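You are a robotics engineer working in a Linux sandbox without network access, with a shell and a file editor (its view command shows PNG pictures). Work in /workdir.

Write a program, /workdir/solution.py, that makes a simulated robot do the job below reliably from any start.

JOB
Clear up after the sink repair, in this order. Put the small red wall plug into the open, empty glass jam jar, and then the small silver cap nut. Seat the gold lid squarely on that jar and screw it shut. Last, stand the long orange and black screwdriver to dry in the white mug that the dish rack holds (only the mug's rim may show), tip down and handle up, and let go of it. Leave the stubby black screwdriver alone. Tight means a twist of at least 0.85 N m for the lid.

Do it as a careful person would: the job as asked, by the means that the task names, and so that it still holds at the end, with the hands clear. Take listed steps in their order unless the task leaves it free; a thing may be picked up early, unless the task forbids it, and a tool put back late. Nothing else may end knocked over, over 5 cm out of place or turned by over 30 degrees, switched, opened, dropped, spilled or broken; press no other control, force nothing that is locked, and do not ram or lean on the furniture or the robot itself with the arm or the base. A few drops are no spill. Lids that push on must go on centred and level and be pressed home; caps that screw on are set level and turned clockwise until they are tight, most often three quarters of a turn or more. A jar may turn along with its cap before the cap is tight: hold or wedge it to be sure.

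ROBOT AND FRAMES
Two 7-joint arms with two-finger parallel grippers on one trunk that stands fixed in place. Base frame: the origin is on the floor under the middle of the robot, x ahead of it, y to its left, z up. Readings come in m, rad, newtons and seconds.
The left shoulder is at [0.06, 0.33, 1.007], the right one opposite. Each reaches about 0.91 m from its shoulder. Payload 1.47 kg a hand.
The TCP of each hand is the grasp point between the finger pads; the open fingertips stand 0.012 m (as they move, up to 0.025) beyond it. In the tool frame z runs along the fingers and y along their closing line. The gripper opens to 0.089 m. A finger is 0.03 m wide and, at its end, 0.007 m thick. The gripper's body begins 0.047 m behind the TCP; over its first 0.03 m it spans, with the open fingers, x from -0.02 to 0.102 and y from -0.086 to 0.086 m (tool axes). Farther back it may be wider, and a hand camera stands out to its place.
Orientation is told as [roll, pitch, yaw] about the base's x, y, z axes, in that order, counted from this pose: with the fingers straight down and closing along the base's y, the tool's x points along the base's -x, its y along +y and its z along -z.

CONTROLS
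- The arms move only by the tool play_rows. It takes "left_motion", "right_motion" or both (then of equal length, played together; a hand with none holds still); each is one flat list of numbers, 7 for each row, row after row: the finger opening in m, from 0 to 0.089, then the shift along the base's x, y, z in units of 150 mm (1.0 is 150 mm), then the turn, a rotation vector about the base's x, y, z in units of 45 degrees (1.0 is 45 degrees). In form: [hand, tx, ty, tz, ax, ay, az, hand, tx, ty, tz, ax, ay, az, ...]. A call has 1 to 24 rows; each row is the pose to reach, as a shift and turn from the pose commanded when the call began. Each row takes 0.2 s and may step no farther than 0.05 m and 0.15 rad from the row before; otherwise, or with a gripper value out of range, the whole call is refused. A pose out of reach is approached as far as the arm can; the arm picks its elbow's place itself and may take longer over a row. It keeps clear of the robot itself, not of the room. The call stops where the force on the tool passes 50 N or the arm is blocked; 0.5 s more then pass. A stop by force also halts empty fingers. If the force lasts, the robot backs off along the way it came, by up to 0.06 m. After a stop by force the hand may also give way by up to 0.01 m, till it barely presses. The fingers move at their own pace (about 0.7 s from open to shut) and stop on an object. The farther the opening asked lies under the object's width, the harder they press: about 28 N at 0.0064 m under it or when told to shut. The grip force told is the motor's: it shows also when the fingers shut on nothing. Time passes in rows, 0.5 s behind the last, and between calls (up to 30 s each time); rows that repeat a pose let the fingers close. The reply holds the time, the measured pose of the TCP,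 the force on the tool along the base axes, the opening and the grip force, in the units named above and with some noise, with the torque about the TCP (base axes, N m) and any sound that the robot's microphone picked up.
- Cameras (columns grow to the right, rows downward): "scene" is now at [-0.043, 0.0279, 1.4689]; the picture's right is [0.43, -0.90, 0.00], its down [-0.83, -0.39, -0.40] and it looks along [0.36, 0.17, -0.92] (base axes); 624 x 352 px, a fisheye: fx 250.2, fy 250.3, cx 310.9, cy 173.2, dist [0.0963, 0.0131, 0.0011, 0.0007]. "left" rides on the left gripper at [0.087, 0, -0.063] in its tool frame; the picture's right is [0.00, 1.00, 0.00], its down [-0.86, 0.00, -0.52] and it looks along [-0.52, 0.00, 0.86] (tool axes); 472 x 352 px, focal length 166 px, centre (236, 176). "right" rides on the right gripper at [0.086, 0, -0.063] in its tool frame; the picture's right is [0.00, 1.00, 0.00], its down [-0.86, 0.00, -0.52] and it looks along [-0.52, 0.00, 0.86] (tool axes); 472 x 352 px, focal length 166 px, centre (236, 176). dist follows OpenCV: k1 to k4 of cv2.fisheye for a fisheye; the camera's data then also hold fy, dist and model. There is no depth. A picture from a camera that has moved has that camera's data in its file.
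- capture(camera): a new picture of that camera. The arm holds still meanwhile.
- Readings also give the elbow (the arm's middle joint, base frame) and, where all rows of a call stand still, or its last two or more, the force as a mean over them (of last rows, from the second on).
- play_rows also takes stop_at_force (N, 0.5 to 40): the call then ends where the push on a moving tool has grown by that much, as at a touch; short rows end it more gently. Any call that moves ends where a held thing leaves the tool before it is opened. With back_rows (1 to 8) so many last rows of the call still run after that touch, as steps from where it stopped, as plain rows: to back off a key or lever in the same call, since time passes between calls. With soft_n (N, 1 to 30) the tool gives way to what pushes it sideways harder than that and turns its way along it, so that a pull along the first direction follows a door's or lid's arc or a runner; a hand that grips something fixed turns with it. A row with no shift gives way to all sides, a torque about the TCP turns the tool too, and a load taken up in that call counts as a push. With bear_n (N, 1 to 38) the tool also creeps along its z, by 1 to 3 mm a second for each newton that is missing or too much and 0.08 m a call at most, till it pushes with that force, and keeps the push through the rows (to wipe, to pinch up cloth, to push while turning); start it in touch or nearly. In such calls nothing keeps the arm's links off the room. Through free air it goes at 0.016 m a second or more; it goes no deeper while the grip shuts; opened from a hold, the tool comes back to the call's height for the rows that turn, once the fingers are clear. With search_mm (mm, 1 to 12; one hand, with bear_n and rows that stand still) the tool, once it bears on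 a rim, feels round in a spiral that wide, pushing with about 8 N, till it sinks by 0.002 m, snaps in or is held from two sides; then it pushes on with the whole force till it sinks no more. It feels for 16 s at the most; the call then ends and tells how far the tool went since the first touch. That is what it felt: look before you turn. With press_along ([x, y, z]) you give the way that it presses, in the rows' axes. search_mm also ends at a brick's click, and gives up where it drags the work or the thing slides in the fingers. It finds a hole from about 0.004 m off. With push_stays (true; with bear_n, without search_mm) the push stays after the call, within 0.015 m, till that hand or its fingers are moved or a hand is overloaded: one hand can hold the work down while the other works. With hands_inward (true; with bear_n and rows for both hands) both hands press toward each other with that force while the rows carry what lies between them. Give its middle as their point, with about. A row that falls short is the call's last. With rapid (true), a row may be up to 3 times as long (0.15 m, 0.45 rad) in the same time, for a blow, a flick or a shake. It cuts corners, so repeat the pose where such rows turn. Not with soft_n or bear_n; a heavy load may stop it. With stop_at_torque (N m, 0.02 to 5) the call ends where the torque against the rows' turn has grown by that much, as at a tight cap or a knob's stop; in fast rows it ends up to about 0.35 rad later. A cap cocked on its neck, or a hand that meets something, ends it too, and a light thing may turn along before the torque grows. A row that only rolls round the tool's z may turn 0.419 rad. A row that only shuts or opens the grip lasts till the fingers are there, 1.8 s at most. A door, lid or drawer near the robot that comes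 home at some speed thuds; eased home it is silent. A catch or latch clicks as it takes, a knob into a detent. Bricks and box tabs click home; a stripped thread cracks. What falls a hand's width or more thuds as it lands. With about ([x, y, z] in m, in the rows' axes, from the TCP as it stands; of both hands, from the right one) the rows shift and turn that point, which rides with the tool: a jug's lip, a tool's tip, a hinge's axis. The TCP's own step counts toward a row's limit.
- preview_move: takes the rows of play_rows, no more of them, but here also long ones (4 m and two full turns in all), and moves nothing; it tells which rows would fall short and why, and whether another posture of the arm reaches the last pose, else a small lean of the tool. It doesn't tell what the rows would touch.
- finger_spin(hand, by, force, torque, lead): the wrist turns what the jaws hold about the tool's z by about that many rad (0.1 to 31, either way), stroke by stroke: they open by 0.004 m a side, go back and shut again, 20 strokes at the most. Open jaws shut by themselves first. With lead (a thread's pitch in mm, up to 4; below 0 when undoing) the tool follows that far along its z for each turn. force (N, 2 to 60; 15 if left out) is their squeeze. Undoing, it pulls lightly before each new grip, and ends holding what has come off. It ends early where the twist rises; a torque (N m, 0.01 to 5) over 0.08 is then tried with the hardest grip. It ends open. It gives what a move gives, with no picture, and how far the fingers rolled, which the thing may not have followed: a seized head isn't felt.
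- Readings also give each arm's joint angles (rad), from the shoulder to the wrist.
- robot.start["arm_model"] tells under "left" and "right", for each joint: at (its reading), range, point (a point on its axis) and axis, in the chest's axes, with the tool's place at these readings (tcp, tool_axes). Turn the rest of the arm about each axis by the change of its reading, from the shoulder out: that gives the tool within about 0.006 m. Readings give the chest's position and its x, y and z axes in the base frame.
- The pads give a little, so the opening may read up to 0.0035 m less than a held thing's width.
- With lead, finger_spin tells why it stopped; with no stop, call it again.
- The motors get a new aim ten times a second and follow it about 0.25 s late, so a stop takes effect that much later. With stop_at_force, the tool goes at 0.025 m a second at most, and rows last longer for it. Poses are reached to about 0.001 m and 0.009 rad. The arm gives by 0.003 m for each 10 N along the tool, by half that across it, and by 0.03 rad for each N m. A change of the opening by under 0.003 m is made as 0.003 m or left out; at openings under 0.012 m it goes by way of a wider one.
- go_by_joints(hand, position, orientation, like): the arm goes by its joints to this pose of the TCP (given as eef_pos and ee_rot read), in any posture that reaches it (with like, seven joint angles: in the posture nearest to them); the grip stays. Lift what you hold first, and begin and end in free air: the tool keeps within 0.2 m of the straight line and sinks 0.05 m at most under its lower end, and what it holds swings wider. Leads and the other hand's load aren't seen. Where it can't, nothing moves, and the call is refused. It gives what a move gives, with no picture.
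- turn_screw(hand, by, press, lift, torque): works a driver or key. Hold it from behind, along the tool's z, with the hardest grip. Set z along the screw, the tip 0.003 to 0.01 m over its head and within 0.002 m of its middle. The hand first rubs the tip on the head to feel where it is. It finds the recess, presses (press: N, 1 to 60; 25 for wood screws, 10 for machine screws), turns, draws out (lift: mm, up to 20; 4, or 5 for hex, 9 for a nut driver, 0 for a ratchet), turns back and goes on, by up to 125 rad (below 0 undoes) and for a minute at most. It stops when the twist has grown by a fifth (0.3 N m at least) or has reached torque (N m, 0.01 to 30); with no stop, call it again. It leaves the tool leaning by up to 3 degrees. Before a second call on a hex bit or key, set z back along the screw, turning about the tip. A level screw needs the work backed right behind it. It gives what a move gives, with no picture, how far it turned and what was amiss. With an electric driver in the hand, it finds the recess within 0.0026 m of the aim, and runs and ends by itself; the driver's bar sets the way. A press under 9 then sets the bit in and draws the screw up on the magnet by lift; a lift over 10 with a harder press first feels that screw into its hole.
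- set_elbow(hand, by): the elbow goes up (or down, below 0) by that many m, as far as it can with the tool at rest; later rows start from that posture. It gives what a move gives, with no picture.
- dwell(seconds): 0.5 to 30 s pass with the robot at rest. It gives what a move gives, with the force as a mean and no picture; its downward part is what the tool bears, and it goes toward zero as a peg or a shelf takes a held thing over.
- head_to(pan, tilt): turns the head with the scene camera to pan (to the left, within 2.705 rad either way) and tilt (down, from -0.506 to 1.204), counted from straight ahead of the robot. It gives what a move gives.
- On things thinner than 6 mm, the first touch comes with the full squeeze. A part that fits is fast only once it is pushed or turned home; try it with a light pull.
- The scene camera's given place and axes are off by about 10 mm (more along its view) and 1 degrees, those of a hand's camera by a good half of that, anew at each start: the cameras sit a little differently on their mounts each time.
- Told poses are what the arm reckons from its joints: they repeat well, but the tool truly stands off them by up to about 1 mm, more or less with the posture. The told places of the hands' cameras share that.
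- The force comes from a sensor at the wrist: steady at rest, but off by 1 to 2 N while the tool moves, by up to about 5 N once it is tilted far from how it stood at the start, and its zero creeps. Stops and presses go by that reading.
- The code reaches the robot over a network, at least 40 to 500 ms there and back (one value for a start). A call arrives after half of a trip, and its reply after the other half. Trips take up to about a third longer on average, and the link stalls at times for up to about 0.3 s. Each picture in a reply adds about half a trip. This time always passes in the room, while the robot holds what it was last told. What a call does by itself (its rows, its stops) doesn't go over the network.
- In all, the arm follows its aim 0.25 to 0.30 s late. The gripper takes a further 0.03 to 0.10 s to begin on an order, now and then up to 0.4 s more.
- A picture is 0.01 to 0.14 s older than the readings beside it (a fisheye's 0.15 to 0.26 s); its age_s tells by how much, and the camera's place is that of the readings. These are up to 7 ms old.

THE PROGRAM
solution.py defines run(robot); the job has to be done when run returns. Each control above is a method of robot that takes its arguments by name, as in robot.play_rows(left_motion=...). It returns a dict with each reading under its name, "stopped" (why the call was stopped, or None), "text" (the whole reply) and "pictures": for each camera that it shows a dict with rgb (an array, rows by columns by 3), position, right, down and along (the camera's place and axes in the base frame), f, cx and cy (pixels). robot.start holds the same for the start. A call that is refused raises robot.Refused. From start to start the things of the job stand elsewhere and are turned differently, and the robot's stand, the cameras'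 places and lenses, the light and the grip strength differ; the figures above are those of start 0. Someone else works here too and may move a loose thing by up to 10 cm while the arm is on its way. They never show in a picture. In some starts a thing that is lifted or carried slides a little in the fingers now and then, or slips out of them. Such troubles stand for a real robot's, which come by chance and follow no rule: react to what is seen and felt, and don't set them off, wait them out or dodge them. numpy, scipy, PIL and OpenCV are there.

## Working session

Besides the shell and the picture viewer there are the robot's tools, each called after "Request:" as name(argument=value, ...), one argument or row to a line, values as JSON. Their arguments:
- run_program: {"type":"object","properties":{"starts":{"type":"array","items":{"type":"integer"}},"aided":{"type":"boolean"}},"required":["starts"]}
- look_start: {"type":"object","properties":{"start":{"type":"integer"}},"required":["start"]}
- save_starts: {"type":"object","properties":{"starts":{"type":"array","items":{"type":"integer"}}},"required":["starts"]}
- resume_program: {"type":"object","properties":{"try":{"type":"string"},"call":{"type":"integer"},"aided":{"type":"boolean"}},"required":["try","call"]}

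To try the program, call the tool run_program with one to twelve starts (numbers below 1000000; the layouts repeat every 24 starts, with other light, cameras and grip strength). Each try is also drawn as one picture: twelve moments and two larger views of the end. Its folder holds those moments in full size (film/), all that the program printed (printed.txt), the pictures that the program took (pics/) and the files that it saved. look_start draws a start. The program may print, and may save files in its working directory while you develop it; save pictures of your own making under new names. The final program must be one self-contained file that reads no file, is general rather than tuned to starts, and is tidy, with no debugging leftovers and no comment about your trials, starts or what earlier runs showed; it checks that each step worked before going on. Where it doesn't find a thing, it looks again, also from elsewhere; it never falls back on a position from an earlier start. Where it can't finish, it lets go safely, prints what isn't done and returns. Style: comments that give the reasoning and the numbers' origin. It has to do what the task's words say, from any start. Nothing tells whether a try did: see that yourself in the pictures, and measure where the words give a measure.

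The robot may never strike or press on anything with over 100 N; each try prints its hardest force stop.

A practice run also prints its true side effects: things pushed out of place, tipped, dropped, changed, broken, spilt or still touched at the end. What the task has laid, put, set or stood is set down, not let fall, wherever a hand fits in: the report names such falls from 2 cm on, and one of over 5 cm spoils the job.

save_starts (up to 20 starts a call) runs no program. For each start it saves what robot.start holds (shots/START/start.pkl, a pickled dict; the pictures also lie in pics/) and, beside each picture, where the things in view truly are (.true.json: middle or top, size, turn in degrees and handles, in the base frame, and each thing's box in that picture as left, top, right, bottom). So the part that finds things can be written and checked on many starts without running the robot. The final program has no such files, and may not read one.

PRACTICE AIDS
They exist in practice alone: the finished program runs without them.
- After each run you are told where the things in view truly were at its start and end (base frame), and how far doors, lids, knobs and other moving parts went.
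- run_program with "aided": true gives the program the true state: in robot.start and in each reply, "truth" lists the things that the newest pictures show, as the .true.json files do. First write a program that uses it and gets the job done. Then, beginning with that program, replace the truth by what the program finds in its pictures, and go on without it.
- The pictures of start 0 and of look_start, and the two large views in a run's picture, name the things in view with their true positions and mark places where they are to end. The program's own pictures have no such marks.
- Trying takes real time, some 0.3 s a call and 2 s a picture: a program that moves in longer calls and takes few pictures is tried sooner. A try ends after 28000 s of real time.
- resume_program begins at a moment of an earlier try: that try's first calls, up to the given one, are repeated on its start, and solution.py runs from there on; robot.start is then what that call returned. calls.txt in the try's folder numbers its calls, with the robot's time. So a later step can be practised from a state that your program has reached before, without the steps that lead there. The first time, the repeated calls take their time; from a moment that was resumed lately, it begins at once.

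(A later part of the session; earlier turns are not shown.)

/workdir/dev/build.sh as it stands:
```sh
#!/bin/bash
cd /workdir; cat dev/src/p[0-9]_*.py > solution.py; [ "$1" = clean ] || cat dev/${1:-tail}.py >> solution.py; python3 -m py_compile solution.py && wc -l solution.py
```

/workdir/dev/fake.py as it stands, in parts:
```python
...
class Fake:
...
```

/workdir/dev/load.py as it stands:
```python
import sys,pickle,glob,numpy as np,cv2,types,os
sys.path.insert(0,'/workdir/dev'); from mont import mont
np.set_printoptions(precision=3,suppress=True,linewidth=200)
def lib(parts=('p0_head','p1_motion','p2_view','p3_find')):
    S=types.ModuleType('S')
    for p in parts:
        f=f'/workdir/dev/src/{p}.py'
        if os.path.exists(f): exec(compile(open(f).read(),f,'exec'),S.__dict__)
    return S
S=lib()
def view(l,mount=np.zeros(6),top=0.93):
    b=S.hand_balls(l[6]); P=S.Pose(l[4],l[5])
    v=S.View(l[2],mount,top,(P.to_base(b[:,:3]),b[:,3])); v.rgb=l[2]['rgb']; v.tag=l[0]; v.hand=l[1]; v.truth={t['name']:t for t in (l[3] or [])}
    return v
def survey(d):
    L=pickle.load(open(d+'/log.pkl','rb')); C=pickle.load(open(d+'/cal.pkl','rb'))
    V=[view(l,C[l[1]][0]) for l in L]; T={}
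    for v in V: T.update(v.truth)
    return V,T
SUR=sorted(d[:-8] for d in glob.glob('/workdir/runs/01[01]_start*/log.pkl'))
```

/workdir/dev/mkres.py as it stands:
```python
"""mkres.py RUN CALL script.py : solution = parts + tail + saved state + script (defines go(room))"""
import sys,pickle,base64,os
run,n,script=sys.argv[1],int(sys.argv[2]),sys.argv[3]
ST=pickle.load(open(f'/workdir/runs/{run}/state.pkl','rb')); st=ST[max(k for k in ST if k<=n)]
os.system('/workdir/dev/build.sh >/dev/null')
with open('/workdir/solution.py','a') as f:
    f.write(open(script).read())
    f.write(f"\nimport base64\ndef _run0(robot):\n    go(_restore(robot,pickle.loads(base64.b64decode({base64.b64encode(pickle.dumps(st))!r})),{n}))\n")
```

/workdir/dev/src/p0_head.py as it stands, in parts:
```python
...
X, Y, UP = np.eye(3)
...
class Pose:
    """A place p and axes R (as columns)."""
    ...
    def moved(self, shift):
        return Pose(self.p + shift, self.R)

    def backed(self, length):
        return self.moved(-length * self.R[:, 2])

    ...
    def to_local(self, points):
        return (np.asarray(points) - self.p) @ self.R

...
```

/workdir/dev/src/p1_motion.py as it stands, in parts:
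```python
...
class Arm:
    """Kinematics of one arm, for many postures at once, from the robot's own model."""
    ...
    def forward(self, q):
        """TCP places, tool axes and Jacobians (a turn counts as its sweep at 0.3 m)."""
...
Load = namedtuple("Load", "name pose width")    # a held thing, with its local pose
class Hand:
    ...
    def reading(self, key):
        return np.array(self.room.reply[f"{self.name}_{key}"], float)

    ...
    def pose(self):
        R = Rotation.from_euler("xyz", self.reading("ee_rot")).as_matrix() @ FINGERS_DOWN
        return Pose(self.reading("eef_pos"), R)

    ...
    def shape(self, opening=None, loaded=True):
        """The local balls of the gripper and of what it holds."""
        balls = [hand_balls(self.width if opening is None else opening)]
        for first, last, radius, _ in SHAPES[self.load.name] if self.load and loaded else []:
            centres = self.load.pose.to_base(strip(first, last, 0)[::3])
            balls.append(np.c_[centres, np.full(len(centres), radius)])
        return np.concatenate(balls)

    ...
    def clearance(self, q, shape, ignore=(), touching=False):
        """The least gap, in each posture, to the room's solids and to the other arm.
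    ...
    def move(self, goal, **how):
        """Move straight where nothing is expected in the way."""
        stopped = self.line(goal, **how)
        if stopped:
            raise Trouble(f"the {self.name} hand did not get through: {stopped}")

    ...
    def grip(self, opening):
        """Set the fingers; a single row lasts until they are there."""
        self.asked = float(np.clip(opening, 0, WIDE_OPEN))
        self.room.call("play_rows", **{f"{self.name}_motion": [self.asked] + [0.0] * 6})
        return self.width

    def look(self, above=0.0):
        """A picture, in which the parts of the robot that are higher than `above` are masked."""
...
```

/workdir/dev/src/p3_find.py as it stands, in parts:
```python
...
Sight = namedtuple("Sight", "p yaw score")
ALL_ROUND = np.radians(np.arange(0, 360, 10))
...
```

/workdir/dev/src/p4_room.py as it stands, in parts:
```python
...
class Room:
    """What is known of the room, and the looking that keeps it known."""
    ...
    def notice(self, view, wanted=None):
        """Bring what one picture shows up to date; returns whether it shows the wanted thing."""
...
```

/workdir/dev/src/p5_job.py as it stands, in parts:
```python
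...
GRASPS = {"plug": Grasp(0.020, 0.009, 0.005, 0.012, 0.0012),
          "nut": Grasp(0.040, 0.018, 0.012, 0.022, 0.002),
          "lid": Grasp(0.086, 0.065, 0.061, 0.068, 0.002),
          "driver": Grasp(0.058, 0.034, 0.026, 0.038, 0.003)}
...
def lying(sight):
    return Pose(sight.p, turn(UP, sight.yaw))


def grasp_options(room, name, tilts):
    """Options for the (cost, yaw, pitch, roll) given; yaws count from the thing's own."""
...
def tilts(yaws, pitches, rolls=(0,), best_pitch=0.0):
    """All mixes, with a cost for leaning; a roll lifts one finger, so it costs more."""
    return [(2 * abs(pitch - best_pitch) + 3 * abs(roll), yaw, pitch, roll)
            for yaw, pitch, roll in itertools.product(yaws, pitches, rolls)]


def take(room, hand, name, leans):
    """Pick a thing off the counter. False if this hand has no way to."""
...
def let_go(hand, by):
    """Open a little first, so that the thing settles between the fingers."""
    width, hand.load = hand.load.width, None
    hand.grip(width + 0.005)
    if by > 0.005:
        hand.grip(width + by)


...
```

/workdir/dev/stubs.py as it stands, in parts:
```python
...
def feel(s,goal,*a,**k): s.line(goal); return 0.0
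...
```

```bash
cd /workdir; cat dev/t_det.py dev/pics.py dev/calls.py; cat runs/016_start13/out.txt | head -80; cat runs/016_start2/out.txt | head -80
```

```text
"""t_det.py names runglob [step]: true / false scores through Room.spot"""
import sys,os,json,time; sys.path.insert(0,'/workdir/dev')
from load import *
S=lib(('p0_head','p1_motion','p2_view','p3_find','p4_room','p5_job'))
NAMES={'plug':'wall plug','nut':'cap nut','lid':'lid','jar':'empty jam jar','driver':'cross screwdriver','stubby':'stubby screwdriver'}
LAY=pickle.load(open('/workdir/dev/layouts.pkl','rb'))
def sight(n,t):
    yaw=np.radians(t['yaw']+(90 if n=='plug' else 0)); p=np.array(t['centre'],float)
    p-=S.heading(yaw)*{'driver':0.058,'stubby':0.0185}.get(n,0); p[2]=0.93+S.STENCILS[n].height
    return S.Sight(p,yaw,1)
def views(d):
    L=pickle.load(open(d+'/log.pkl','rb')); n=int(d.split('start')[1])%24
    if os.path.exists(d+'/cal.pkl'):
        C=pickle.load(open(d+'/cal.pkl','rb')); M={h:C[h][0] for h in C}; mug=np.r_[LAY[n]['mug'],1.05] if n in LAY else None
    else:
        M={l[1]:l[7] for l in L}; mug=L[-1][11]
    if mug is None: return
    T={}
    for l in L[::-1]:
        for t in l[3] or []: T[t['name']]=t
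    for i,l in enumerate(L):
        for t in l[3] or []: T[t['name']]=t
        if l[0] in('far','near','find_mug','stand_driver','screw_lid','see_lid_on_jar'): continue
        v=view(l,M[l[1]]); v.id=f'{d[-11:]}#{l[9] if len(l)>9 else i}'
        room=object.__new__(S.Room); room.top=0.93; room.mug=mug
        on=lambda k,t:t['centre'][2]<(0.985 if k=='jar' else 0.95) and (k=='jar' or S.apart(t['centre'],T['empty jam jar']['centre'])>0.04)
        room.things={k:sight(k,T[nm]) for k,nm in NAMES.items() if nm in T and on(k,T[nm])}
        yield v,room
if __name__=='__main__':
    names=sys.argv[1].split(','); step=int(sys.argv[3]) if len(sys.argv)>3 else 1; R={n:([],[]) for n in names}; k=0
    for n in names: S.STENCILS[n].least=-1
    for d in sorted(glob.glob('/workdir/runs/'+sys.argv[2])):
        if not os.path.exists(d+'/log.pkl'): continue
        for v,room in views(d):
            k+=1
            if k%step: continue
            for n in names:
                t=room.things.get(n)
                if t and v.covers(t.p[None,None]):
                    s=room.spot(n,v,t.p)
                    if s:
                        e=(s.p-t.p)@S.turn(S.UP,t.yaw if n=='driver' else 0); dy=(s.yaw-t.yaw+np.pi/2)%np.pi-np.pi/2
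                        R[n][0].append((s.score,e[0]*1000,e[1]*1000,np.degrees(dy),v.id,v.tag))
                f0=room.furniture
                if t: room.furniture=lambda:f0()+[S.Solid(*t.p[:2],0,2,0.05 if n in('driver','stubby','lid','jar') else 0.025)]
                s=room.spot(n,v); room.furniture=f0
                if s and (not t or S.apart(s.p,t.p)>0.02): R[n][1].append((round(s.score,2),v.id,(s.p-room.mug)[:2].round(2).tolist()))
    for n in names:
        T,F=R[n]; A=np.array([t[:4] for t in T]); g=A[:,0]>float(os.environ.get('G',0.6))
        print(n,len(A),'score pct',np.percentile(A[:,0],[5,15,50,90]).round(2),'err mean',A[g,1:].mean(0).round(1),'sd',A[g,1:].std(0).round(1),'max',np.abs(A[g,1:]).max(0).round(1))
        print('  take views:',[(t[4],round(t[0],2),round(t[1],1),round(t[2],1)) for t in sorted(T) if t[5] in('take','over_jar')][:6])
        if os.environ.get('V'): print([(t[4][-10:],round(t[0],2),round(t[1],1),round(t[2],1),round(t[3],1)) for t in sorted(T,key=lambda t:-abs(t[1])-abs(t[2])) if t[0]>0.6][:12])
        print('  false',sorted(F)[::-1][:6])
import pickle,sys,numpy as np,cv2
L=pickle.load(open(sys.argv[1]+'/log.pkl','rb')); want=[int(a) for a in sys.argv[2].split(',')]; cols=int(sys.argv[3]) if len(sys.argv)>3 else 3; sc=float(sys.argv[4]) if len(sys.argv)>4 else 1
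ims=[]
for l in L:
    if l[9] in want:
        im=cv2.resize(np.ascontiguousarray(l[2]['rgb'][...,::-1]),None,fx=sc,fy=sc,interpolation=cv2.INTER_CUBIC); cv2.putText(im,f'{l[9]} {l[0]} {l[1]}',(4,14),0,0.5,(0,255,255),1); ims.append(im)
while len(ims)%cols: ims.append(ims[0]*0)
cv2.imwrite('/tmp/p.png',np.vstack([np.hstack(ims[i:i+cols]) for i in range(0,len(ims),cols)]))
print([(l[9],l[0]) for l in L if l[0] not in('calibrate','find_mug')])
import pickle,sys,numpy as np
np.set_printoptions(precision=4,suppress=True,linewidth=220)
C=pickle.load(open(sys.argv[1]+'/calls.pkl','rb')); a,b=int(sys.argv[2]),int(sys.argv[3])
for n,c,k,r in C:
    if a<=n<=b:
        hs=[k['hand']] if 'hand' in k else [h for h in('left','right') if h+'_motion' in k] or ['left']
        for h in hs:
            ex={x:y for x,y in k.items() if 'motion' not in x and x not in('hand','position','orientation','like')}
            m=k.get(h+'_motion'); 
            print(n,'%.0fs'%r['time'],c[:4],h[0],(len(m)//7,round(m[-7],4)) if m else '',ex or '',np.array(r[h+'_eef_pos']),np.round(r[h+'_ee_rot'],2),'F',np.round(r[h+'_force'],1),'M',np.round(r[h+'_moment'],2),'w',r[h+'_grip_width'],r[h+'_finger_force'],(r['stopped'] or '')[:25])
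#43 held l plug [-0.  0. -0.] tilt 3 w 0.0077
#46 held l plug [ 1.  0. -0.] tilt 3 w 0.0077
shut 0.0128 0.0
#50 true l plug [0.516, -0.211, 0.993] -> [0.519, -0.202, 0.938] yaw -178.0 tilt 30
#61 held ap nut [-1.  0. -2.] tilt 1 w 0.0163
#64 held ap nut [-1.  0. -1.] tilt 2 w 0.0163
shut 0.0204 0.0
#68 true ap nut [0.515, -0.208, 1.002] -> [0.494, -0.22, 0.942] yaw -133.0 tilt 97
#80 held lid [-0. -0.  9.] tilt 0 w 0.0636
seat -0.007899336834826512
seat: the lid did not go down on the jar's neck
#93 true l plug [0.519, -0.202, 0.938] -> [0.513, 0.0, 0.938] yaw -30.0 tilt 90
#93 true am jar [0.516, -0.209, 0.979] -> [0.521, -0.011, 0.979] yaw 22.0 tilt 0
#93 true ap nut [0.494, -0.22, 0.942] -> [0.506, -0.019, 0.942] yaw -42.0 tilt 97
#93 true lid [0.477, -0.186, 1.088] -> [0.521, -0.011, 1.025] yaw 26.0 tilt 0
#96 true l plug [0.513, 0.0, 0.938] -> [0.518, -0.016, 0.938] yaw 49.0 tilt 90
#96 true am jar [0.521, -0.011, 0.979] -> [0.529, -0.013, 0.979] yaw 6.0 tilt 0
#96 true lid [0.521, -0.011, 1.025] -> [0.529, -0.013, 1.025] yaw 10.0 tilt 0
#101 true ap nut [0.506, -0.019, 0.942] -> [0.537, -0.025, 0.942] yaw -72.0 tilt 0
seat: the lid was not found
seat: the lid was not found
   #147 posture off 0.18 [ 0.332  0.015  0.122  1.657  0.309  1.065 -0.688]
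seat: the lid was not found
screw: the lid does not show on the jar
mug [0.784 0.15  1.052] Sight(p=array([0.784, 0.15 , 1.051]), yaw=np.float64(0.0), score=0.9746957421302795)
#192 true l plug [0.518, -0.016, 0.938] -> [0.598, -0.025, 0.938] yaw 79.0 tilt 90
#192 true am jar [0.529, -0.013, 0.979] -> [0.609, -0.016, 0.979] yaw 36.0 tilt 0
#192 true ap nut [0.537, -0.025, 0.942] -> [0.617, -0.023, 0.942] yaw -42.0 tilt 0
#192 true driver [0.533, 0.155, 0.945] -> [0.543, 0.021, 0.945] yaw -61.0 tilt 0
#192 true lid [0.529, -0.013, 1.025] -> [0.609, -0.016, 1.025] yaw 39.0 tilt 0
   #198 play_rows stopped in row 5 (left hand): the held thing left the tool; the commanded pose is now the measured one []
driver: the driver slipped out of the fingers
mug [0.784 0.15  1.051] Sight(p=array([0.783, 0.151, 1.052]), yaw=np.float64(0.0), score=0.9754999279975891)
   #213 play_rows stopped in row 6 (left hand): the held thing left the tool; the commanded pose is now the measured one []
driver: the driver slipped out of the fingers
#215 true driver [0.543, 0.025, 0.945] -> [0.542, 0.035, 0.945] yaw -65.0 tilt 0
mug [0.783 0.151 1.052] Sight(p=array([0.784, 0.151, 1.052]), yaw=np.float64(0.0), score=0.9696969985961914)
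   #220 posture off 0.20 [-0.42  -0.01   0.833  1.863  0.135  1.164  2.339]
azimuth 0.20000000000000107 [-0.152 -0.271  0.525  1.965 -1.367  0.531  1.6  ]
#230 held driver [ 2. -1.  1.] tilt 91 w 0.0332
#232 held driver [ 2. -0.  1.] tilt 91 w 0.0332
rail 0.0034999999999999476
floor 0.0006999999999999229
#239 held driver [ 2. -0.  1.] tilt 104 w 0.0332
#243 true driver [0.754, 0.132, 1.063] -> [0.767, 0.133, 1.052] yaw 23.0 tilt 115
cpu 76
#43 held l plug [ 2. -0. -1.] tilt 23 w 0.0085
#46 held l plug [ 2. -1.  1.] tilt 14 w 0.0075
shut 0.0132 0.0
#50 true l plug [0.537, -0.262, 0.991] -> [0.546, -0.265, 0.938] yaw 172.0 tilt 90
#61 held ap nut [-0.  0. -1.] tilt 9 w 0.016
#63 held ap nut [ 1. -0. -2.] tilt 9 w 0.016
#66 held ap nut [ 1.  0. -1.] tilt 9 w 0.016
shut 0.0205 0.0
#70 true ap nut [0.536, -0.262, 1.001] -> [0.535, -0.284, 0.942] yaw 78.0 tilt 97
#82 held lid [ 1. -0.  2.] tilt 0 w 0.0633
seat -0.009091774708699225
seat: the lid did not go down on the jar's neck
#96 true lid [0.557, -0.3, 1.096] -> [0.516, -0.059, 0.937] yaw -56.0 tilt 0
#107 held lid [ 1. -0.  9.] tilt 1 w 0.0635
seat -0.015661076545945517
seat: the lid did not go down on the jar's neck
#120 true lid [0.535, -0.218, 1.09] -> [0.517, -0.062, 0.937] yaw 42.0 tilt 0
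seat: the lid was never where it had been seen
#146 held lid [-1. -0.  1.] tilt 1 w 0.0648
seat 0.0008117987418742854
#154 true lid [0.534, -0.217, 1.096] -> [0.534, -0.262, 1.025] yaw 102.0 tilt 0
   #155 posture off 0.29 [ 1.641 -1.269 -0.5    1.584 -0.979  2.557  2.333]
hold 0.0755 27.6 -1.7 [ 0.314  0.782  0.511  1.447  1.524  0.841 -2.211]
stroke 0.6 [-0. -0.  0.]
stroke 0.05 0.06
#170 true lid [0.535, -0.262, 1.025] -> [0.535, -0.262, 1.025] yaw 68.0 tilt 0
stroke 0.03 0.06
#177 true lid [0.535, -0.262, 1.025] -> [0.535, -0.262, 1.024] yaw 34.0 tilt 0
stroke 0.22 0.38 0.52 0.53 0.4 0.68
#188 true lid [0.535, -0.262, 1.024] -> [0.534, -0.262, 1.024] yaw 6.0 tilt 0
stroke 0.71 0.9 0.62 0.53 0.3 0.47 0.88 1.0
#201 true lid [0.534, -0.262, 1.024] -> [0.534, -0.262, 1.024] yaw -4.0 tilt 0
   #202 play_rows None ["right hand out of reach, approached as far as the arm can: row 1 (row 1: the arm can't take that pose from this posture; short by 0.0 m and 0.052 rad)"]
mug [0.837 0.1   1.051] Sight(p=array([0.834, 0.1  , 1.052]), yaw=np.float64(0.0), score=0.9744485020637512)
   #221 posture off 1.78 [-1.232 -0.557  1.191  1.859  1.907  0.734 -1.4  ]
   #221 go_by_joints stopped (left hand): the held thing left the tool; the commanded pose is now the measured one ['heard: thud']
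driver: the driver slipped out of the fingers
#223 true driver [0.658, -0.017, 0.945] -> [0.534, 0.088, 0.938] yaw -169.0 tilt 157
mug [0.834 0.1   1.052] Sight(p=array([0.834, 0.1  , 1.05 ]), yaw=np.float64(0.0), score=0.9719197154045105)
   #228 posture off 0.60 [ 1.686 -1.294 -0.472  1.581 -0.999  2.594  0.971]
   #238 go_by_joints stopped (left hand): the held thing left the tool; the commanded pose is now the measured one ['heard: thud']
driver: the driver slipped out of the fingers
#240 true driver [0.534, 0.088, 0.938] -> [0.617, 0.168, 0.945] yaw -54.0 tilt 22
mug [0.834 0.1   1.05 ] Sight(p=array([0.835, 0.1  , 1.051]), yaw=np.float64(0.0), score=0.9610750675201416)
   #259 posture off 1.12 [ 0.042 -0.03   0.422  1.749 -1.466  0.556  1.574]
   #259 go_by_joints stopped (left hand): the held thing left the tool; the commanded pose is now the measured one []
driver: the driver slipped out of the fingers
#262 true driver [0.617, 0.168, 0.945] -> [0.721, 0.539, 0.768] yaw 21.0 tilt 173
mug [0.835 0.1   1.051] Sight(p=array([0.834, 0.1  , 1.054]), yaw=np.float64(0.0), score=0.9613206386566162)
driver: the driver was not found
cpu 76
```

```bash
cd /workdir; cat dev/load.py; cat runs/016_start5/out.txt | head -30; python3 dev/calls.py runs/016_start5 44 70 | cut -c1-200
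```

```text
import sys,pickle,glob,numpy as np,cv2,types,os
sys.path.insert(0,'/workdir/dev'); from mont import mont
np.set_printoptions(precision=3,suppress=True,linewidth=200)
def lib(parts=('p0_head','p1_motion','p2_view','p3_find')):
    S=types.ModuleType('S')
    for p in parts:
        f=f'/workdir/dev/src/{p}.py'
        if os.path.exists(f): exec(compile(open(f).read(),f,'exec'),S.__dict__)
    return S
S=lib()
def view(l,mount=np.zeros(6),top=0.93):
    b=S.hand_balls(l[6]); P=S.Pose(l[4],l[5])
    v=S.View(l[2],mount,top,(P.to_base(b[:,:3]),b[:,3])); v.rgb=l[2]['rgb']; v.tag=l[0]; v.hand=l[1]; v.truth={t['name']:t for t in (l[3] or [])}
    return v
def survey(d):
    L=pickle.load(open(d+'/log.pkl','rb')); C=pickle.load(open(d+'/cal.pkl','rb'))
    V=[view(l,C[l[1]][0]) for l in L]; T={}
    for v in V: T.update(v.truth)
    return V,T
SUR=sorted(d[:-8] for d in glob.glob('/workdir/runs/01[01]_start*/log.pkl'))
#41 held l plug [-1. -1. -0.] tilt 9 w 0.0085
#44 held l plug [-1.  0.  0.] tilt 9 w 0.0085
shut 0.0128 0.0
#48 true l plug [0.476, -0.216, 0.992] -> [0.47, -0.203, 0.938] yaw -118.0 tilt 30
nut: no clear way for the right arm
nut: no clear way for the right arm
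nut: no clear way for the right arm
nut: no clear way for the right arm
#59 held lid [-0. -0.  1.] tilt 0 w 0.0641
seat 0.0002957706496046171
#67 true lid [0.454, -0.178, 1.096] -> [0.477, -0.217, 1.025] yaw -30.0 tilt 0
hold 0.0736 27.8 -1.7 [ 0.253  0.546  0.494  1.792  1.696  0.911 -2.363]
stroke 0.6 [-0.  0.  0.]
stroke 0.07 0.06
#83 true lid [0.477, -0.217, 1.025] -> [0.477, -0.217, 1.025] yaw -64.0 tilt 0
stroke 0.04 0.03
#90 true lid [0.477, -0.217, 1.025] -> [0.477, -0.217, 1.024] yaw -98.0 tilt 0
stroke 0.15 0.37 0.49 0.62 0.75 0.86
#101 true lid [0.477, -0.217, 1.024] -> [0.476, -0.217, 1.024] yaw -132.0 tilt 0
stroke 0.66 1.0
#108 true lid [0.476, -0.217, 1.024] -> [0.476, -0.217, 1.024] yaw -136.0 tilt 0
mug [0.787 0.15  1.05 ] Sight(p=array([0.785, 0.15 , 1.051]), yaw=np.float64(0.0), score=0.9584212899208069)
   #127 posture off 1.08 [ 1.721 -0.881 -1.145  2.047 -0.126  0.2   -0.665]
azimuth -0.8999999999999999 [ 1.422 -0.51  -1.005  1.976  0.953  0.37  -1.431]
#128 held driver [ 0. -1.  1.] tilt 90 w 0.034
#130 held driver [ 1. -2.  0.] tilt 90 w 0.034
rail 0.0030999999999999917
floor -0.0018000000000000238
#137 held driver [ 1. -2.  1.] tilt 93 w 0.034
cpu 40
45 91s play r (1, 0.0135)  [ 0.4766 -0.217   1.0157] [0.   0.   2.09] F [-0.4 -0.3  0.1] M [ 0.04 -0.06  0.01] w 0.0128 0.0 
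46 92s play r (1, 0.0)  [ 0.4766 -0.217   1.0157] [0.   0.   2.09] F [-0.5 -0.2 -0.1] M [ 0.03 -0.08  0.01] w 0.0 22.6 
47 94s play r (7, 0.0)  [ 0.4759 -0.2168  1.1152] [0.   0.   2.09] F [-0.1  0.1 -0.3] M [ 0.02 -0.01  0.  ] w 0.0 22.8 
49 102s go_b r   [ 0.5214 -0.0393  1.0365] [ 0.   -0.    2.61] F [-0.1 -0.3  0.1] M [ 0.04 -0.03  0.01] w 0.0 22.4 
50 104s play r (1, 0.086)  [ 0.5214 -0.0393  1.0364] [0.   0.   2.62] F [-0.3 -0.4 -0.2] M [ 0.06 -0.05  0.01] w 0.086 0.1 
52 105s play r (1, 0.086)  [ 0.5192 -0.0392  1.0367] [-0.01 -0.    2.62] F [0.4 0.  0.1] M [ 0.    0.06 -0.01] w 0.086 0.1 
53 110s play r (9, 0.086) {'stop_at_force': 3.0} [ 0.5198 -0.0403  0.9488] [0.   0.   2.61] F [ 0.1 -0.1  0.2] M [0.01 0.01 0.01] w 0.086 0.0 
54 112s play r (10, 0.086) {'stop_at_force': 3.0} [ 0.5197 -0.0398  0.9433] [0.   0.   2.61] F [-0.1 -0.7  1. ] M [ 0.06 -0.02  0.01] w 0.086 0.3 stopped in row 7 (right h
55 113s play r (1, 0.086)  [ 0.5194 -0.0404  0.9519] [0.   0.   2.62] F [-0.2 -0.3 -0.4] M [ 0.04 -0.04  0.  ] w 0.086 0.0 
56 115s play r (1, 0.0)  [ 0.5191 -0.0399  0.9518] [0.   0.   2.62] F [-0.2 -0.4 -0.1] M [ 0.06 -0.03  0.01] w 0.0641 27.7 
57 116s play r (6, 0.0)  [ 0.5196 -0.0399  1.0368] [0.   0.   2.62] F [-0.1  0.  -0.5] M [-0.01 -0.02  0.01] w 0.0641 27.9 
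58 119s go_b r   [ 0.4536 -0.1781  1.11  ] [ 0.  -0.   2.1] F [-0.1 -0.2 -0.3] M [ 0.01 -0.02  0.01] w 0.0641 27.9 
60 120s play r (3, 0.0)  [ 0.4759 -0.215   1.0645] [-0.    0.01  2.1 ] F [ 0.1 -0.2 -0.4] M [0.04 0.02 0.  ] w 0.0641 27.9 
61 121s play r (1, 0.0)  [ 0.4759 -0.2166  1.0645] [ 0.  -0.   2.1] F [ 0.  -0.1 -0.3] M [0.01 0.01 0.  ] w 0.0641 27.9 
62 123s play r (2, 0.0) {'stop_at_force': 3.0} [ 0.4762 -0.2161  1.046 ] [0.   0.01 2.11] F [-0.1  0.1  0.1] M [-0.03 -0.02  0.01] w 0.0641 27.6 
63 125s play r (8, 0.0) {'stop_at_force': 3.0} [ 0.4767 -0.2168  1.0395] [ 0.  -0.   2.1] F [ 0.2 -0.2  0.4] M [-0.07 -0.02  0.  ] w 0.0641 27.9 stopped in row 8 (right h
64 126s play r (1, 0.0691)  [ 0.4767 -0.2167  1.0394] [ 0.  -0.   2.1] F [0.  0.1 0.2] M [-0.02  0.    0.  ] w 0.0691 0.1 
65 127s play r (1, 0.0841)  [ 0.4767 -0.2168  1.0395] [ 0.  -0.   2.1] F [ 0.1 -0.3 -0.1] M [0.04 0.01 0.  ] w 0.0841 0.0 
66 129s play r (4, 0.0841)  [ 0.4534 -0.1767  1.1306] [-0.   0.   2.1] F [ 0.  -0.4 -0.3] M [ 0.04 -0.02  0.01] w 0.0841 0.0 
68 133s go_b r   [ 0.3298 -0.5199  1.2007] [-0. -0.  0.] F [-0.1  0.  -0.2] M [-0.01 -0.01  0.01] w 0.0841 0.2 
69 134s play l (1, 0.089)  [0.3298 0.5199 1.1989] [ 0.   0.  -0.7] F [-0.3  0.3  0.2] M [-0.03 -0.04  0.  ] w 0.0887 0.1 
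70 140s go_b l   [ 0.4862 -0.1435  1.0571] [0.01 1.45 1.45] F [0.  0.3 0.2] M [ 0.03 -0.02  0.02] w 0.0887 0.1 
```

```bash
cd /workdir; python3 dev/calls.py runs/016_start13 72 84 | cut -c1-200; python3 dev/calls.py runs/016_start13 193 199 | cut -c1-200;  python3 dev/calls.py runs/016_start2 216 222 | cut -c1-200; python3 dev/calls.py runs/016_start2 235 239 | cut -c1-200;  python3 dev/calls.py runs/016_start2 255 260 | cut -c1-200
```

```text
72 128s play r (1, 0.086)  [ 0.5194 -0.0394  1.0364] [-0.   -0.    2.62] F [ 0.  -0.2  0. ] M [ 0.02  0.   -0.01] w 0.086 0.1 
73 132s play r (9, 0.086) {'stop_at_force': 3.0} [ 0.5197 -0.0393  0.9498] [0.   0.   2.62] F [ 0.  -0.4  0.1] M [0.04 0.01 0.  ] w 0.086 0.1 
74 134s play r (11, 0.086) {'stop_at_force': 3.0} [ 0.5198 -0.039   0.9435] [0.   0.   2.62] F [ 0.3 -0.3  0.7] M [0.06 0.01 0.  ] w 0.086 0.1 stopped in row 8 (right h
75 135s play r (1, 0.086)  [ 0.5201 -0.0403  0.9517] [0.   0.   2.62] F [ 0.1 -0.5 -0.3] M [0.05 0.01 0.  ] w 0.086 0.0 
76 137s play r (1, 0.0)  [ 0.5194 -0.04    0.9516] [0.   0.   2.62] F [ 0.  -0.2 -0.2] M [0.03 0.01 0.  ] w 0.0639 23.9 
77 138s play r (6, 0.0)  [ 0.5198 -0.0401  1.0369] [ 0.   -0.    2.61] F [ 0.3 -0.5 -0.7] M [ 0.05  0.06 -0.02] w 0.0636 16.4 
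78 141s go_b r   [ 0.4936 -0.1028  1.193 ] [-0.22  0.05  2.68] F [ 0.1  0.  -0.2] M [-0.01  0.02  0.01] w 0.0636 22.8 
79 142s go_b r   [ 0.4769 -0.1865  1.1098] [-0.    0.    2.62] F [-0.2 -0.3 -0.2] M [ 0.03 -0.03  0.  ] w 0.0636 22.7 
81 144s play r (3, 0.0)  [ 0.5168 -0.2097  1.0641] [0.   0.   2.62] F [-0.3 -0.5 -0.5] M [ 0.04 -0.04  0.  ] w 0.0636 22.8 
82 146s play r (1, 0.0)  [ 0.5155 -0.2096  1.0644] [0.   0.   2.62] F [ 0.  -0.1 -0.2] M [0.01 0.02 0.  ] w 0.0636 22.7 
83 148s play r (2, 0.0) {'stop_at_force': 3.0} [ 0.5161 -0.2092  1.0475] [ 0.   -0.    2.62] F [-0.2  0.1  0.4] M [-0.01 -0.03  0.01] w 0.0636 22.5 stopped in row 2 (right h
84 149s play r (1, 0.0)  [ 0.5169 -0.2106  1.0629] [ 0.   -0.    2.62] F [-0.4 -0.2 -2.9] M [ 0.01 -0.01 -0.01] w 0.0636 23.3 
193 348s play l (1, 0.058)  [0.5113 0.0851 1.0437] [ 0.   -0.18 -1.08] F [ 0.  -0.2  0. ] M [0.   0.01 0.  ] w 0.0568 0.1 
194 352s play l (9, 0.058) {'stop_at_force': 3.0} [0.517  0.0744 0.9602] [ 0.   -0.17 -1.08] F [-0.1 -0.3  0.2] M [ 0.03 -0.01  0.02] w 0.0568 0.0 
195 355s play l (11, 0.058) {'stop_at_force': 3.0} [0.5175 0.0735 0.9541] [ 0.   -0.17 -1.08] F [-0.1 -0.1  1. ] M [0.01 0.03 0.01] w 0.0568 0.1 stopped in row 8 (left ha
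196 356s play l (1, 0.058)  [0.5175 0.0734 0.9606] [-0.01 -0.17 -1.08] F [-0.1 -0.3 -0.2] M [ 0.01 -0.01  0.  ] w 0.0568 0.0 
197 357s play l (1, 0.0)  [0.5175 0.0734 0.9604] [-0.01 -0.17 -1.08] F [-0.1 -0.1  0. ] M [ 0.   -0.01  0.  ] w 0.0337 23.7 
198 359s play l (6, 0.0)  [0.5135 0.082  1.0164] [ 0.   -0.18 -1.08] F [ 0.  -0.4  0. ] M [0.04 0.01 0.01] w 0.0 18.8 stopped in row 5 (left ha
199 363s go_b l   [0.6265 0.1788 1.2335] [0.   0.97 2.74] F [ 0.2 -0.5 -0.2] M [-0.04  0.06  0.04] w 0.0 19.5 
216 353s play l (9, 0.058) {'stop_at_force': 3.0} [0.6476 0.0483 0.9713] [ 0.4  -0.17 -1.65] F [-0.4 -0.1  0.1] M [ 0.03 -0.04  0.02] w 0.058 0.0 
217 355s play l (10, 0.058) {'stop_at_force': 3.0} [0.6518 0.0461 0.9651] [ 0.41 -0.17 -1.66] F [-0.3  0.1  0.3] M [-0.02 -0.01  0.  ] w 0.058 0.2 stopped in row 8 (left ha
218 356s play l (1, 0.058)  [0.6494 0.048  0.9674] [ 0.4  -0.18 -1.65] F [-0.3  0.   0.2] M [-0.01 -0.01  0.  ] w 0.058 0.0 
219 358s play l (1, 0.0)  [0.6501 0.0486 0.9688] [ 0.4  -0.18 -1.64] F [-0.1  2.1  2.5] M [ 0.04 -0.12  0.02] w 0.0335 27.5 
220 359s play l (6, 0.0)  [0.6176 0.0617 1.0452] [ 0.39 -0.17 -1.65] F [-0.6 -0.1 -1. ] M [ 0.03 -0.09  0.  ] w 0.0335 28.4 
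221 362s go_b l   [0.6049 0.1126 1.2918] [ 0.4   0.72 -2.93] F [-0.8  0.2  1. ] M [ 0.    0.   -0.01] w 0.0 21.6 stopped (left hand): the 
222 364s go_b l   [0.7969 0.1292 1.1719] [0.   0.97 2.74] F [-0.5  0.3 -0.3] M [-0.04 -0.08  0.  ] w 0.0 21.5 
235 388s play l (1, 0.058)  [0.5907 0.1013 0.9582] [ 0.   -0.05 -2.96] F [-0.4  0.4 -0.2] M [-0.06 -0.05  0.  ] w 0.058 0.1 
236 389s play l (1, 0.0)  [0.5907 0.1012 0.9583] [ 0.   -0.05 -2.95] F [-0.2  0.1  0. ] M [-0.02 -0.02 -0.01] w 0.0335 27.8 
237 391s play l (6, 0.0)  [0.5954 0.1025 1.0415] [ 0.   -0.05 -2.95] F [-0.3  0.2 -1.3] M [-0.03 -0.08  0.  ] w 0.0335 28.2 
238 395s go_b l   [0.6615 0.0973 1.2744] [0.02 1.48 2.21] F [-0.2  0.  -0.1] M [-0.02 -0.01  0.03] w 0.0 22.6 stopped (left hand): the 
239 398s go_b l   [0.7972 0.129  1.1737] [0.   0.97 2.74] F [-0.6 -0.1 -0.3] M [-0.02 -0.08  0.03] w 0.0 22.7 
255 429s play l (10, 0.058) {'stop_at_force': 3.0} [0.5827 0.217  0.9565] [ 0.   -0.17 -0.92] F [-0.8 -0.3  0.9] M [ 0.04 -0.06  0.02] w 0.0585 0.0 stopped in row 5 (left ha
256 430s play l (1, 0.058)  [0.583  0.2162 0.9627] [-0.   -0.18 -0.92] F [-0.4  0.1 -0.1] M [-0.03 -0.04  0.  ] w 0.0585 0.0 
257 431s play l (1, 0.0)  [0.5829 0.2162 0.9626] [-0.   -0.18 -0.92] F [-0.5  0.   0.1] M [ 0.   -0.04  0.01] w 0.034 28.2 
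258 433s play l (6, 0.0)  [0.5738 0.2283 1.0435] [ 0.   -0.17 -0.92] F [-0.6  0.1 -0.9] M [ 0.   -0.05  0.  ] w 0.034 27.6 
259 435s go_b l   [0.6561 0.2294 1.1572] [ 0.02  0.61 -2.  ] F [-1.3 -2.2  3.6] M [-0.02  0.02  0.01] w 0.0 20.5 stopped (left hand): the 
260 437s go_b l   [0.6475 0.0014 1.1652] [-0.13  0.64  2.92] F [-0.7 -0.2 -0.3] M [ 0.01 -0.11  0.  ] w 0.0 20.6 
```

```bash
cd /workdir; cat > /tmp/e1.py <<'EOF'
def go(room):
    h=room.left
    def rep(t): print(t,'t %.1f'%room.reply['time'],h.pose.p,h.width,h.reading('finger_force'),h.reading('force'),h.reading('moment'))
    for k in range(5):
        try:
            if k==0:
                h.move(h.pose.moved(-0.0025*UP)); w=h.grip(0); rep('grip')
                thing=lying(room.things.pop('driver')); mid=h.pose.to_local([*thing.p[:2],room.top+0.015])*[1,0,1]
                h.load=Load('driver',Pose(mid,h.pose.R.T@thing.R),w); room.loose.discard('driver')
                h.look()
                h.move(h.pose.moved(0.085*UP),step=0.015)
            else:
                GRASPS['driver']=GRASPS['driver']._replace(gap=0.0005)
                take(room,h,'driver',tilts([0],(0.0,),(0,),0.0))
            rep('lifted'); h.look()
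            for j in range(4):
                h.move(h.pose.moved(0.06*Y*(-1)**j),step=0.01); rep('carry'); h.look()
            h.feel(h.pose.moved(-0.07*UP),0.03); let_go(h,0.024); room.loose.add('driver'); h.move(h.pose.backed(0.085))
        except Trouble as t:
            print('trouble',t); rep('lost'); h.grip(0.058)
        room.notice(h.look(),'driver')
EOF
python3 dev/mkres.py 016_start13 196 /tmp/e1.py
```

```text
(no output)
```

Request:
resume_program(
  try="016_start13",
  call=196,
  aided=true,
)

```text
start 13: the program ran to its end; ended at 484 s after 89 calls; force stops 0; side effects: jam jar was pushed out of place; picture: runs/019_start13/film.png
truly, at the start (base frame, m): wall plug middle [0.423, 0.072, 0.935], turned -145.0 degrees; empty jam jar middle [0.516, -0.209, 0.979], turned -8.0 degrees; cap nut middle [0.588, -0.099, 0.938], turned -31.0 degrees; cross screwdriver middle [0.533, 0.155, 0.945], turned 164.0 degrees; lid middle [0.52, -0.04, 0.937], turned 0.0 degrees; stubby screwdriver middle [0.49, -0.31, 0.946], turned 0.0 degrees
truly, at the end (base frame, m): wall plug middle [0.605, -0.037, 0.938], turned 101.0 degrees; empty jam jar middle [0.611, -0.025, 0.979], turned 58.0 degrees; cap nut middle [0.622, -0.028, 0.942], turned -20.0 degrees; cross screwdriver middle [0.55, 0.029, 0.945], turned -72.0 degrees; lid middle [0.611, -0.025, 1.025], turned 61.0 degrees; mug middle [0.787, 0.164, 1.005], turned 100.0 degrees; dish rack middle [0.832, 0.077, 1.025], turned 0.0 degrees; steel bowl middle [0.84, -0.02, 1.008], turned 0.0 degrees; stubby screwdriver middle [0.49, -0.31, 0.946], turned 0.0 degrees; green beaker middle [0.885, 0.19, 1.053], turned 0.0 degrees; pink chopping board middle [0.959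, 0.14, 1.071], turned 0.0 degrees; dip bowl middle [0.705, -0.305, 0.96], turned 0.0 degrees; frying pan middle [0.61, -0.1, 0.703], turned 60.0 degrees
truly, parts that move: glass wall cupboard flap turns from 0 (shut) to 85 (open) degrees: 0 at the start, 0 to 0 on the way, 0 at the end; sink tap spout turns from 0 (shut) to 60 (open) degrees: 0 at the start, 0 to 0 on the way, 0 at the end
```

```bash
cd /workdir; cat runs/019_start13/out.txt | cut -c1-170
```

```text
grip t 358.2 [0.517 0.074 0.958] 0.0337 24.1 [ 0.1 -0.2  0. ] [0.   0.04 0.  ]
#199 held driver [ 2. -2.  0.] tilt 0 w 0.0337
   #200 play_rows stopped in row 5 (left hand): the held thing left the tool; the commanded pose is now the measured one []
trouble the driver slipped out of the fingers
lost t 359.8 [0.517 0.073 1.015] 0.0 17.4 [ 0.2 -0.6 -0.1] [0.06 0.06 0.02]
   #211 play_rows stopped in row 6 (left hand): the held thing left the tool; the commanded pose is now the measured one []
trouble the driver slipped out of the fingers
lost t 376.1 [0.523 0.074 1.031] 0.0 19.2 [-0.2 -0.1  0.1] [ 0.01 -0.02  0.  ]
#213 true driver [0.546, 0.023, 0.945] -> [0.546, 0.028, 0.945] yaw -66.0 tilt 0
lifted t 392.5 [0.525 0.08  1.04 ] 0.0337 23.7 [-0.1 -0.5 -1.2] [0.09 0.02 0.  ]
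#223 held driver [ 2. -1. -0.] tilt 1 w 0.0337
carry t 394.9 [0.525 0.14  1.04 ] 0.0337 23.5 [-0.7 -0.3 -1.2] [ 0.09  0.04 -0.07]
#225 true l plug [0.598, -0.024, 0.938] -> [0.596, -0.014, 0.941] yaw 165.0 tilt 94
#225 true am jar [0.609, -0.015, 0.979] -> [0.613, -0.008, 0.981] yaw 21.0 tilt 4
#225 held driver [ 2. -2. -1.] tilt 1 w 0.0337
#225 true lid [0.609, -0.015, 1.025] -> [0.616, -0.008, 1.027] yaw 25.0 tilt 4
carry t 397.1 [0.525 0.08  1.04 ] 0.0337 23.5 [-0.4 -0.2 -0.6] [ 0.05 -0.02  0.  ]
#227 true l plug [0.596, -0.014, 0.941] -> [0.597, -0.023, 0.938] yaw 77.0 tilt 90
#227 true am jar [0.613, -0.008, 0.981] -> [0.608, -0.015, 0.979] yaw 35.0 tilt 0
#227 held driver [ 2. -1. -0.] tilt 1 w 0.0337
#227 true lid [0.616, -0.008, 1.027] -> [0.608, -0.015, 1.025] yaw 38.0 tilt 0
carry t 399.4 [0.525 0.14  1.04 ] 0.0337 23.5 [-1.1 -0.3 -0.9] [ 0.03 -0.02 -0.09]
#229 true l plug [0.597, -0.023, 0.938] -> [0.595, -0.014, 0.942] yaw 179.0 tilt 95
#229 true am jar [0.608, -0.015, 0.979] -> [0.612, -0.008, 0.981] yaw 22.0 tilt 6
#229 held driver [ 1. -1.  0.] tilt 1 w 0.0337
#229 true lid [0.608, -0.015, 1.025] -> [0.616, -0.007, 1.027] yaw 26.0 tilt 6
carry t 401.7 [0.526 0.08  1.04 ] 0.0328 22.0 [-0.2  0.  -1. ] [ 0.02 -0.01  0.01]
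#231 true l plug [0.595, -0.014, 0.942] -> [0.596, -0.022, 0.938] yaw 75.0 tilt 90
#231 true am jar [0.612, -0.008, 0.981] -> [0.607, -0.014, 0.979] yaw 32.0 tilt 0
#231 held driver [ 2. -2.  0.] tilt 5 w 0.0328
#231 true lid [0.616, -0.007, 1.027] -> [0.607, -0.014, 1.025] yaw 36.0 tilt 0
#237 true driver [0.547, 0.028, 1.03] -> [0.548, 0.029, 0.945] yaw -68.0 tilt 0
lifted t 427.4 [0.53  0.083 1.04 ] 0.034 23.5 [ 0.  -0.3 -1.2] [0.06 0.01 0.01]
#247 held driver [ 0. -2.  0.] tilt 0 w 0.034
carry t 429.8 [0.529 0.142 1.04 ] 0.034 24.6 [-0.6 -0.5 -0.8] [ 0.07  0.02 -0.08]
#249 true l plug [0.596, -0.022, 0.938] -> [0.595, -0.013, 0.941] yaw 175.0 tilt 93
#249 true am jar [0.608, -0.013, 0.979] -> [0.611, -0.007, 0.981] yaw 21.0 tilt 4
#249 held driver [ 0. -2. -1.] tilt 0 w 0.034
#249 true lid [0.608, -0.013, 1.025] -> [0.614, -0.006, 1.027] yaw 24.0 tilt 4
carry t 432.2 [0.53  0.082 1.041] 0.034 23.4 [-0.1 -0.2 -1.2] [0.05 0.02 0.01]
#251 true l plug [0.595, -0.013, 0.941] -> [0.6, -0.036, 0.938] yaw 98.0 tilt 90
#251 true am jar [0.611, -0.007, 0.981] -> [0.607, -0.024, 0.979] yaw 55.0 tilt 0
#251 held driver [ 0. -1.  1.] tilt 1 w 0.034
#251 true lid [0.614, -0.006, 1.027] -> [0.607, -0.024, 1.025] yaw 58.0 tilt 0
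carry t 434.4 [0.529 0.142 1.04 ] 0.034 23.6 [-0.3 -0.2 -1.8] [ 0.15  0.04 -0.02]
#253 true l plug [0.6, -0.036, 0.938] -> [0.599, -0.03, 0.938] yaw 114.0 tilt 91
#253 true am jar [0.607, -0.024, 0.979] -> [0.609, -0.02, 0.979] yaw 44.0 tilt 1
#253 held driver [ 0. -2.  2.] tilt 2 w 0.034
#253 true lid [0.607, -0.024, 1.025] -> [0.609, -0.02, 1.026] yaw 47.0 tilt 1
carry t 436.7 [0.53  0.083 1.041] 0.034 23.8 [-0.3 -0.1 -1.1] [ 0.04 -0.01  0.01]
#255 true l plug [0.599, -0.03, 0.938] -> [0.601, -0.036, 0.938] yaw 98.0 tilt 90
#255 true am jar [0.609, -0.02, 0.979] -> [0.608, -0.024, 0.979] yaw 55.0 tilt 0
#255 held driver [-0. -1.  2.] tilt 2 w 0.034
#255 true lid [0.609, -0.02, 1.026] -> [0.608, -0.024, 1.025] yaw 58.0 tilt 0
#261 true ap nut [0.615, -0.021, 0.942] -> [0.622, -0.027, 0.942] yaw -22.0 tilt 0
#261 true driver [0.55, 0.028, 1.029] -> [0.549, 0.029, 0.945] yaw -70.0 tilt 0
lifted t 462.9 [0.532 0.083 1.041] 0.034 24.6 [ 0.3 -0.7 -1.4] [ 0.13  0.06 -0.01]
#271 held driver [ 1. -2. -0.] tilt 1 w 0.034
carry t 465.2 [0.532 0.143 1.041] 0.034 24.2 [ 0.  -0.3 -0.8] [0.08 0.02 0.01]
#273 held driver [ 2. -2. -0.] tilt 1 w 0.034
carry t 468.2 [0.532 0.083 1.04 ] 0.034 24.1 [ 0.  -0.2 -1. ] [0.06 0.02 0.  ]
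#275 held driver [ 1. -2. -0.] tilt 1 w 0.034
carry t 470.5 [0.533 0.143 1.04 ] 0.034 23.9 [-0.1 -0.4 -0.8] [0.09 0.01 0.  ]
#277 held driver [ 1. -2. -0.] tilt 1 w 0.034
carry t 472.8 [0.532 0.083 1.041] 0.034 24.0 [ 0.1 -0.2 -1. ] [0.04 0.05 0.01]
#279 held driver [ 2. -2. -0.] tilt 1 w 0.034
#285 true driver [0.549, 0.029, 1.031] -> [0.55, 0.029, 0.945] yaw -72.0 tilt 0
cpu 8
```

```bash
cd /workdir; cat > dev/st.py <<'EOF'
"""restore a logged state offline with the kinematic robot"""
import sys; sys.path.insert(0,'/workdir/dev')
from load import *
from fake import Fake
def state(run,n,verbose=False):
    S=lib(sorted(f[:-3] for f in os.listdir('/workdir/dev/src') if f.endswith('.py')))
    ST=pickle.load(open(f'/workdir/runs/{run}/state.pkl','rb')); k=max(k for k in ST if k<=n); st=ST[k]
    C={c[0]:c[3] for c in pickle.load(open(f'/workdir/runs/{run}/calls.pkl','rb'))}
    R=Fake(S,0,verbose); R.start.update(st['start']); R.start.update(C[k]); R.cur=dict(R.start)
    chest=S.Pose(R.start['chest position'],np.transpose(R.start['chest axes'])); R.arm={h:S.Arm(R.start['arm_model'][h],chest) for h in('left','right')}
    s=S.Room(R); s.top,s.mug,s.loose,s.surveyed=st['top'],st['mug'],st['loose'],True
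    s.things={k:S.Sight(*t) for k,t in st['things'].items()}
    for h in (s.left,s.right):
        h.mount,h.asked,l=st['hands'][h.name]; h.load=l and S.Load(l[0],S.Pose(l[1],l[2]),l[3])
    return S,R,s
EOF
cat > /tmp/r.py <<'EOF'
import sys; sys.path.insert(0,'/workdir/dev')
from st import *
S,R,room=state('016_start5',48); h=room.right
print(room.things['nut'],h.posture,room.left.pose.p)
plan=h.plan(S.grasp_options(room,'nut',S.tilts(S.ALL_ROUND[::3], (0, 0.15, -0.15, 0.3, -0.3))),0.04,['nut'],0.003,True)
print(plan.cost,plan.posture,plan.poses[0].p)
q=np.linspace(h.posture,plan.posture,20); print(h.clearance(q,h.shape())); print(h.arm.forward(q)[0])
EOF
python3 /tmp/r.py
```

```text
Sight(p=array([0.586, 0.142, 0.935]), yaw=np.float64(0.0), score=0.8140692114830017) [ 1.976 -0.778 -1.098  1.721 -0.693  1.782  1.902] [0.33  0.52  1.199]
3.0916436143378787 [-2.801 -0.999 -1.938  0.667 -0.93   1.661 -0.068] [0.578 0.128 1.043]
[ 0.059  0.104  0.123  0.165  0.164  0.177  0.177  0.177  0.177  0.167  0.096  0.023 -0.038 -0.05  -0.06  -0.049 -0.09   0.061  0.063  0.053]
[[ 0.476 -0.216  1.116]
 [ 0.507 -0.349  1.118]
 [ 0.495 -0.49   1.12 ]
 [ 0.439 -0.625  1.12 ]
 [ 0.34  -0.74   1.119]
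 [ 0.207 -0.821  1.117]
 [ 0.05  -0.858  1.114]
 [-0.115 -0.845  1.11 ]
 [-0.272 -0.781  1.105]
 [-0.405 -0.668  1.1  ]
 [-0.499 -0.516  1.094]
 [-0.543 -0.339  1.088]
 [-0.53  -0.154  1.081]
 [-0.461  0.023  1.074]
 [-0.338  0.172  1.068]
 [-0.174  0.279  1.062]
 [ 0.019  0.332  1.056]
 [ 0.221  0.324  1.051]
 [ 0.413  0.254  1.046]
 [ 0.578  0.128  1.043]]
```

```bash
cd /workdir; python3 dev/pics.py runs/016_start13 43,46,64,80,230,232,239,241,243 3 1.0 >/dev/null
```

```text
(no output)
```

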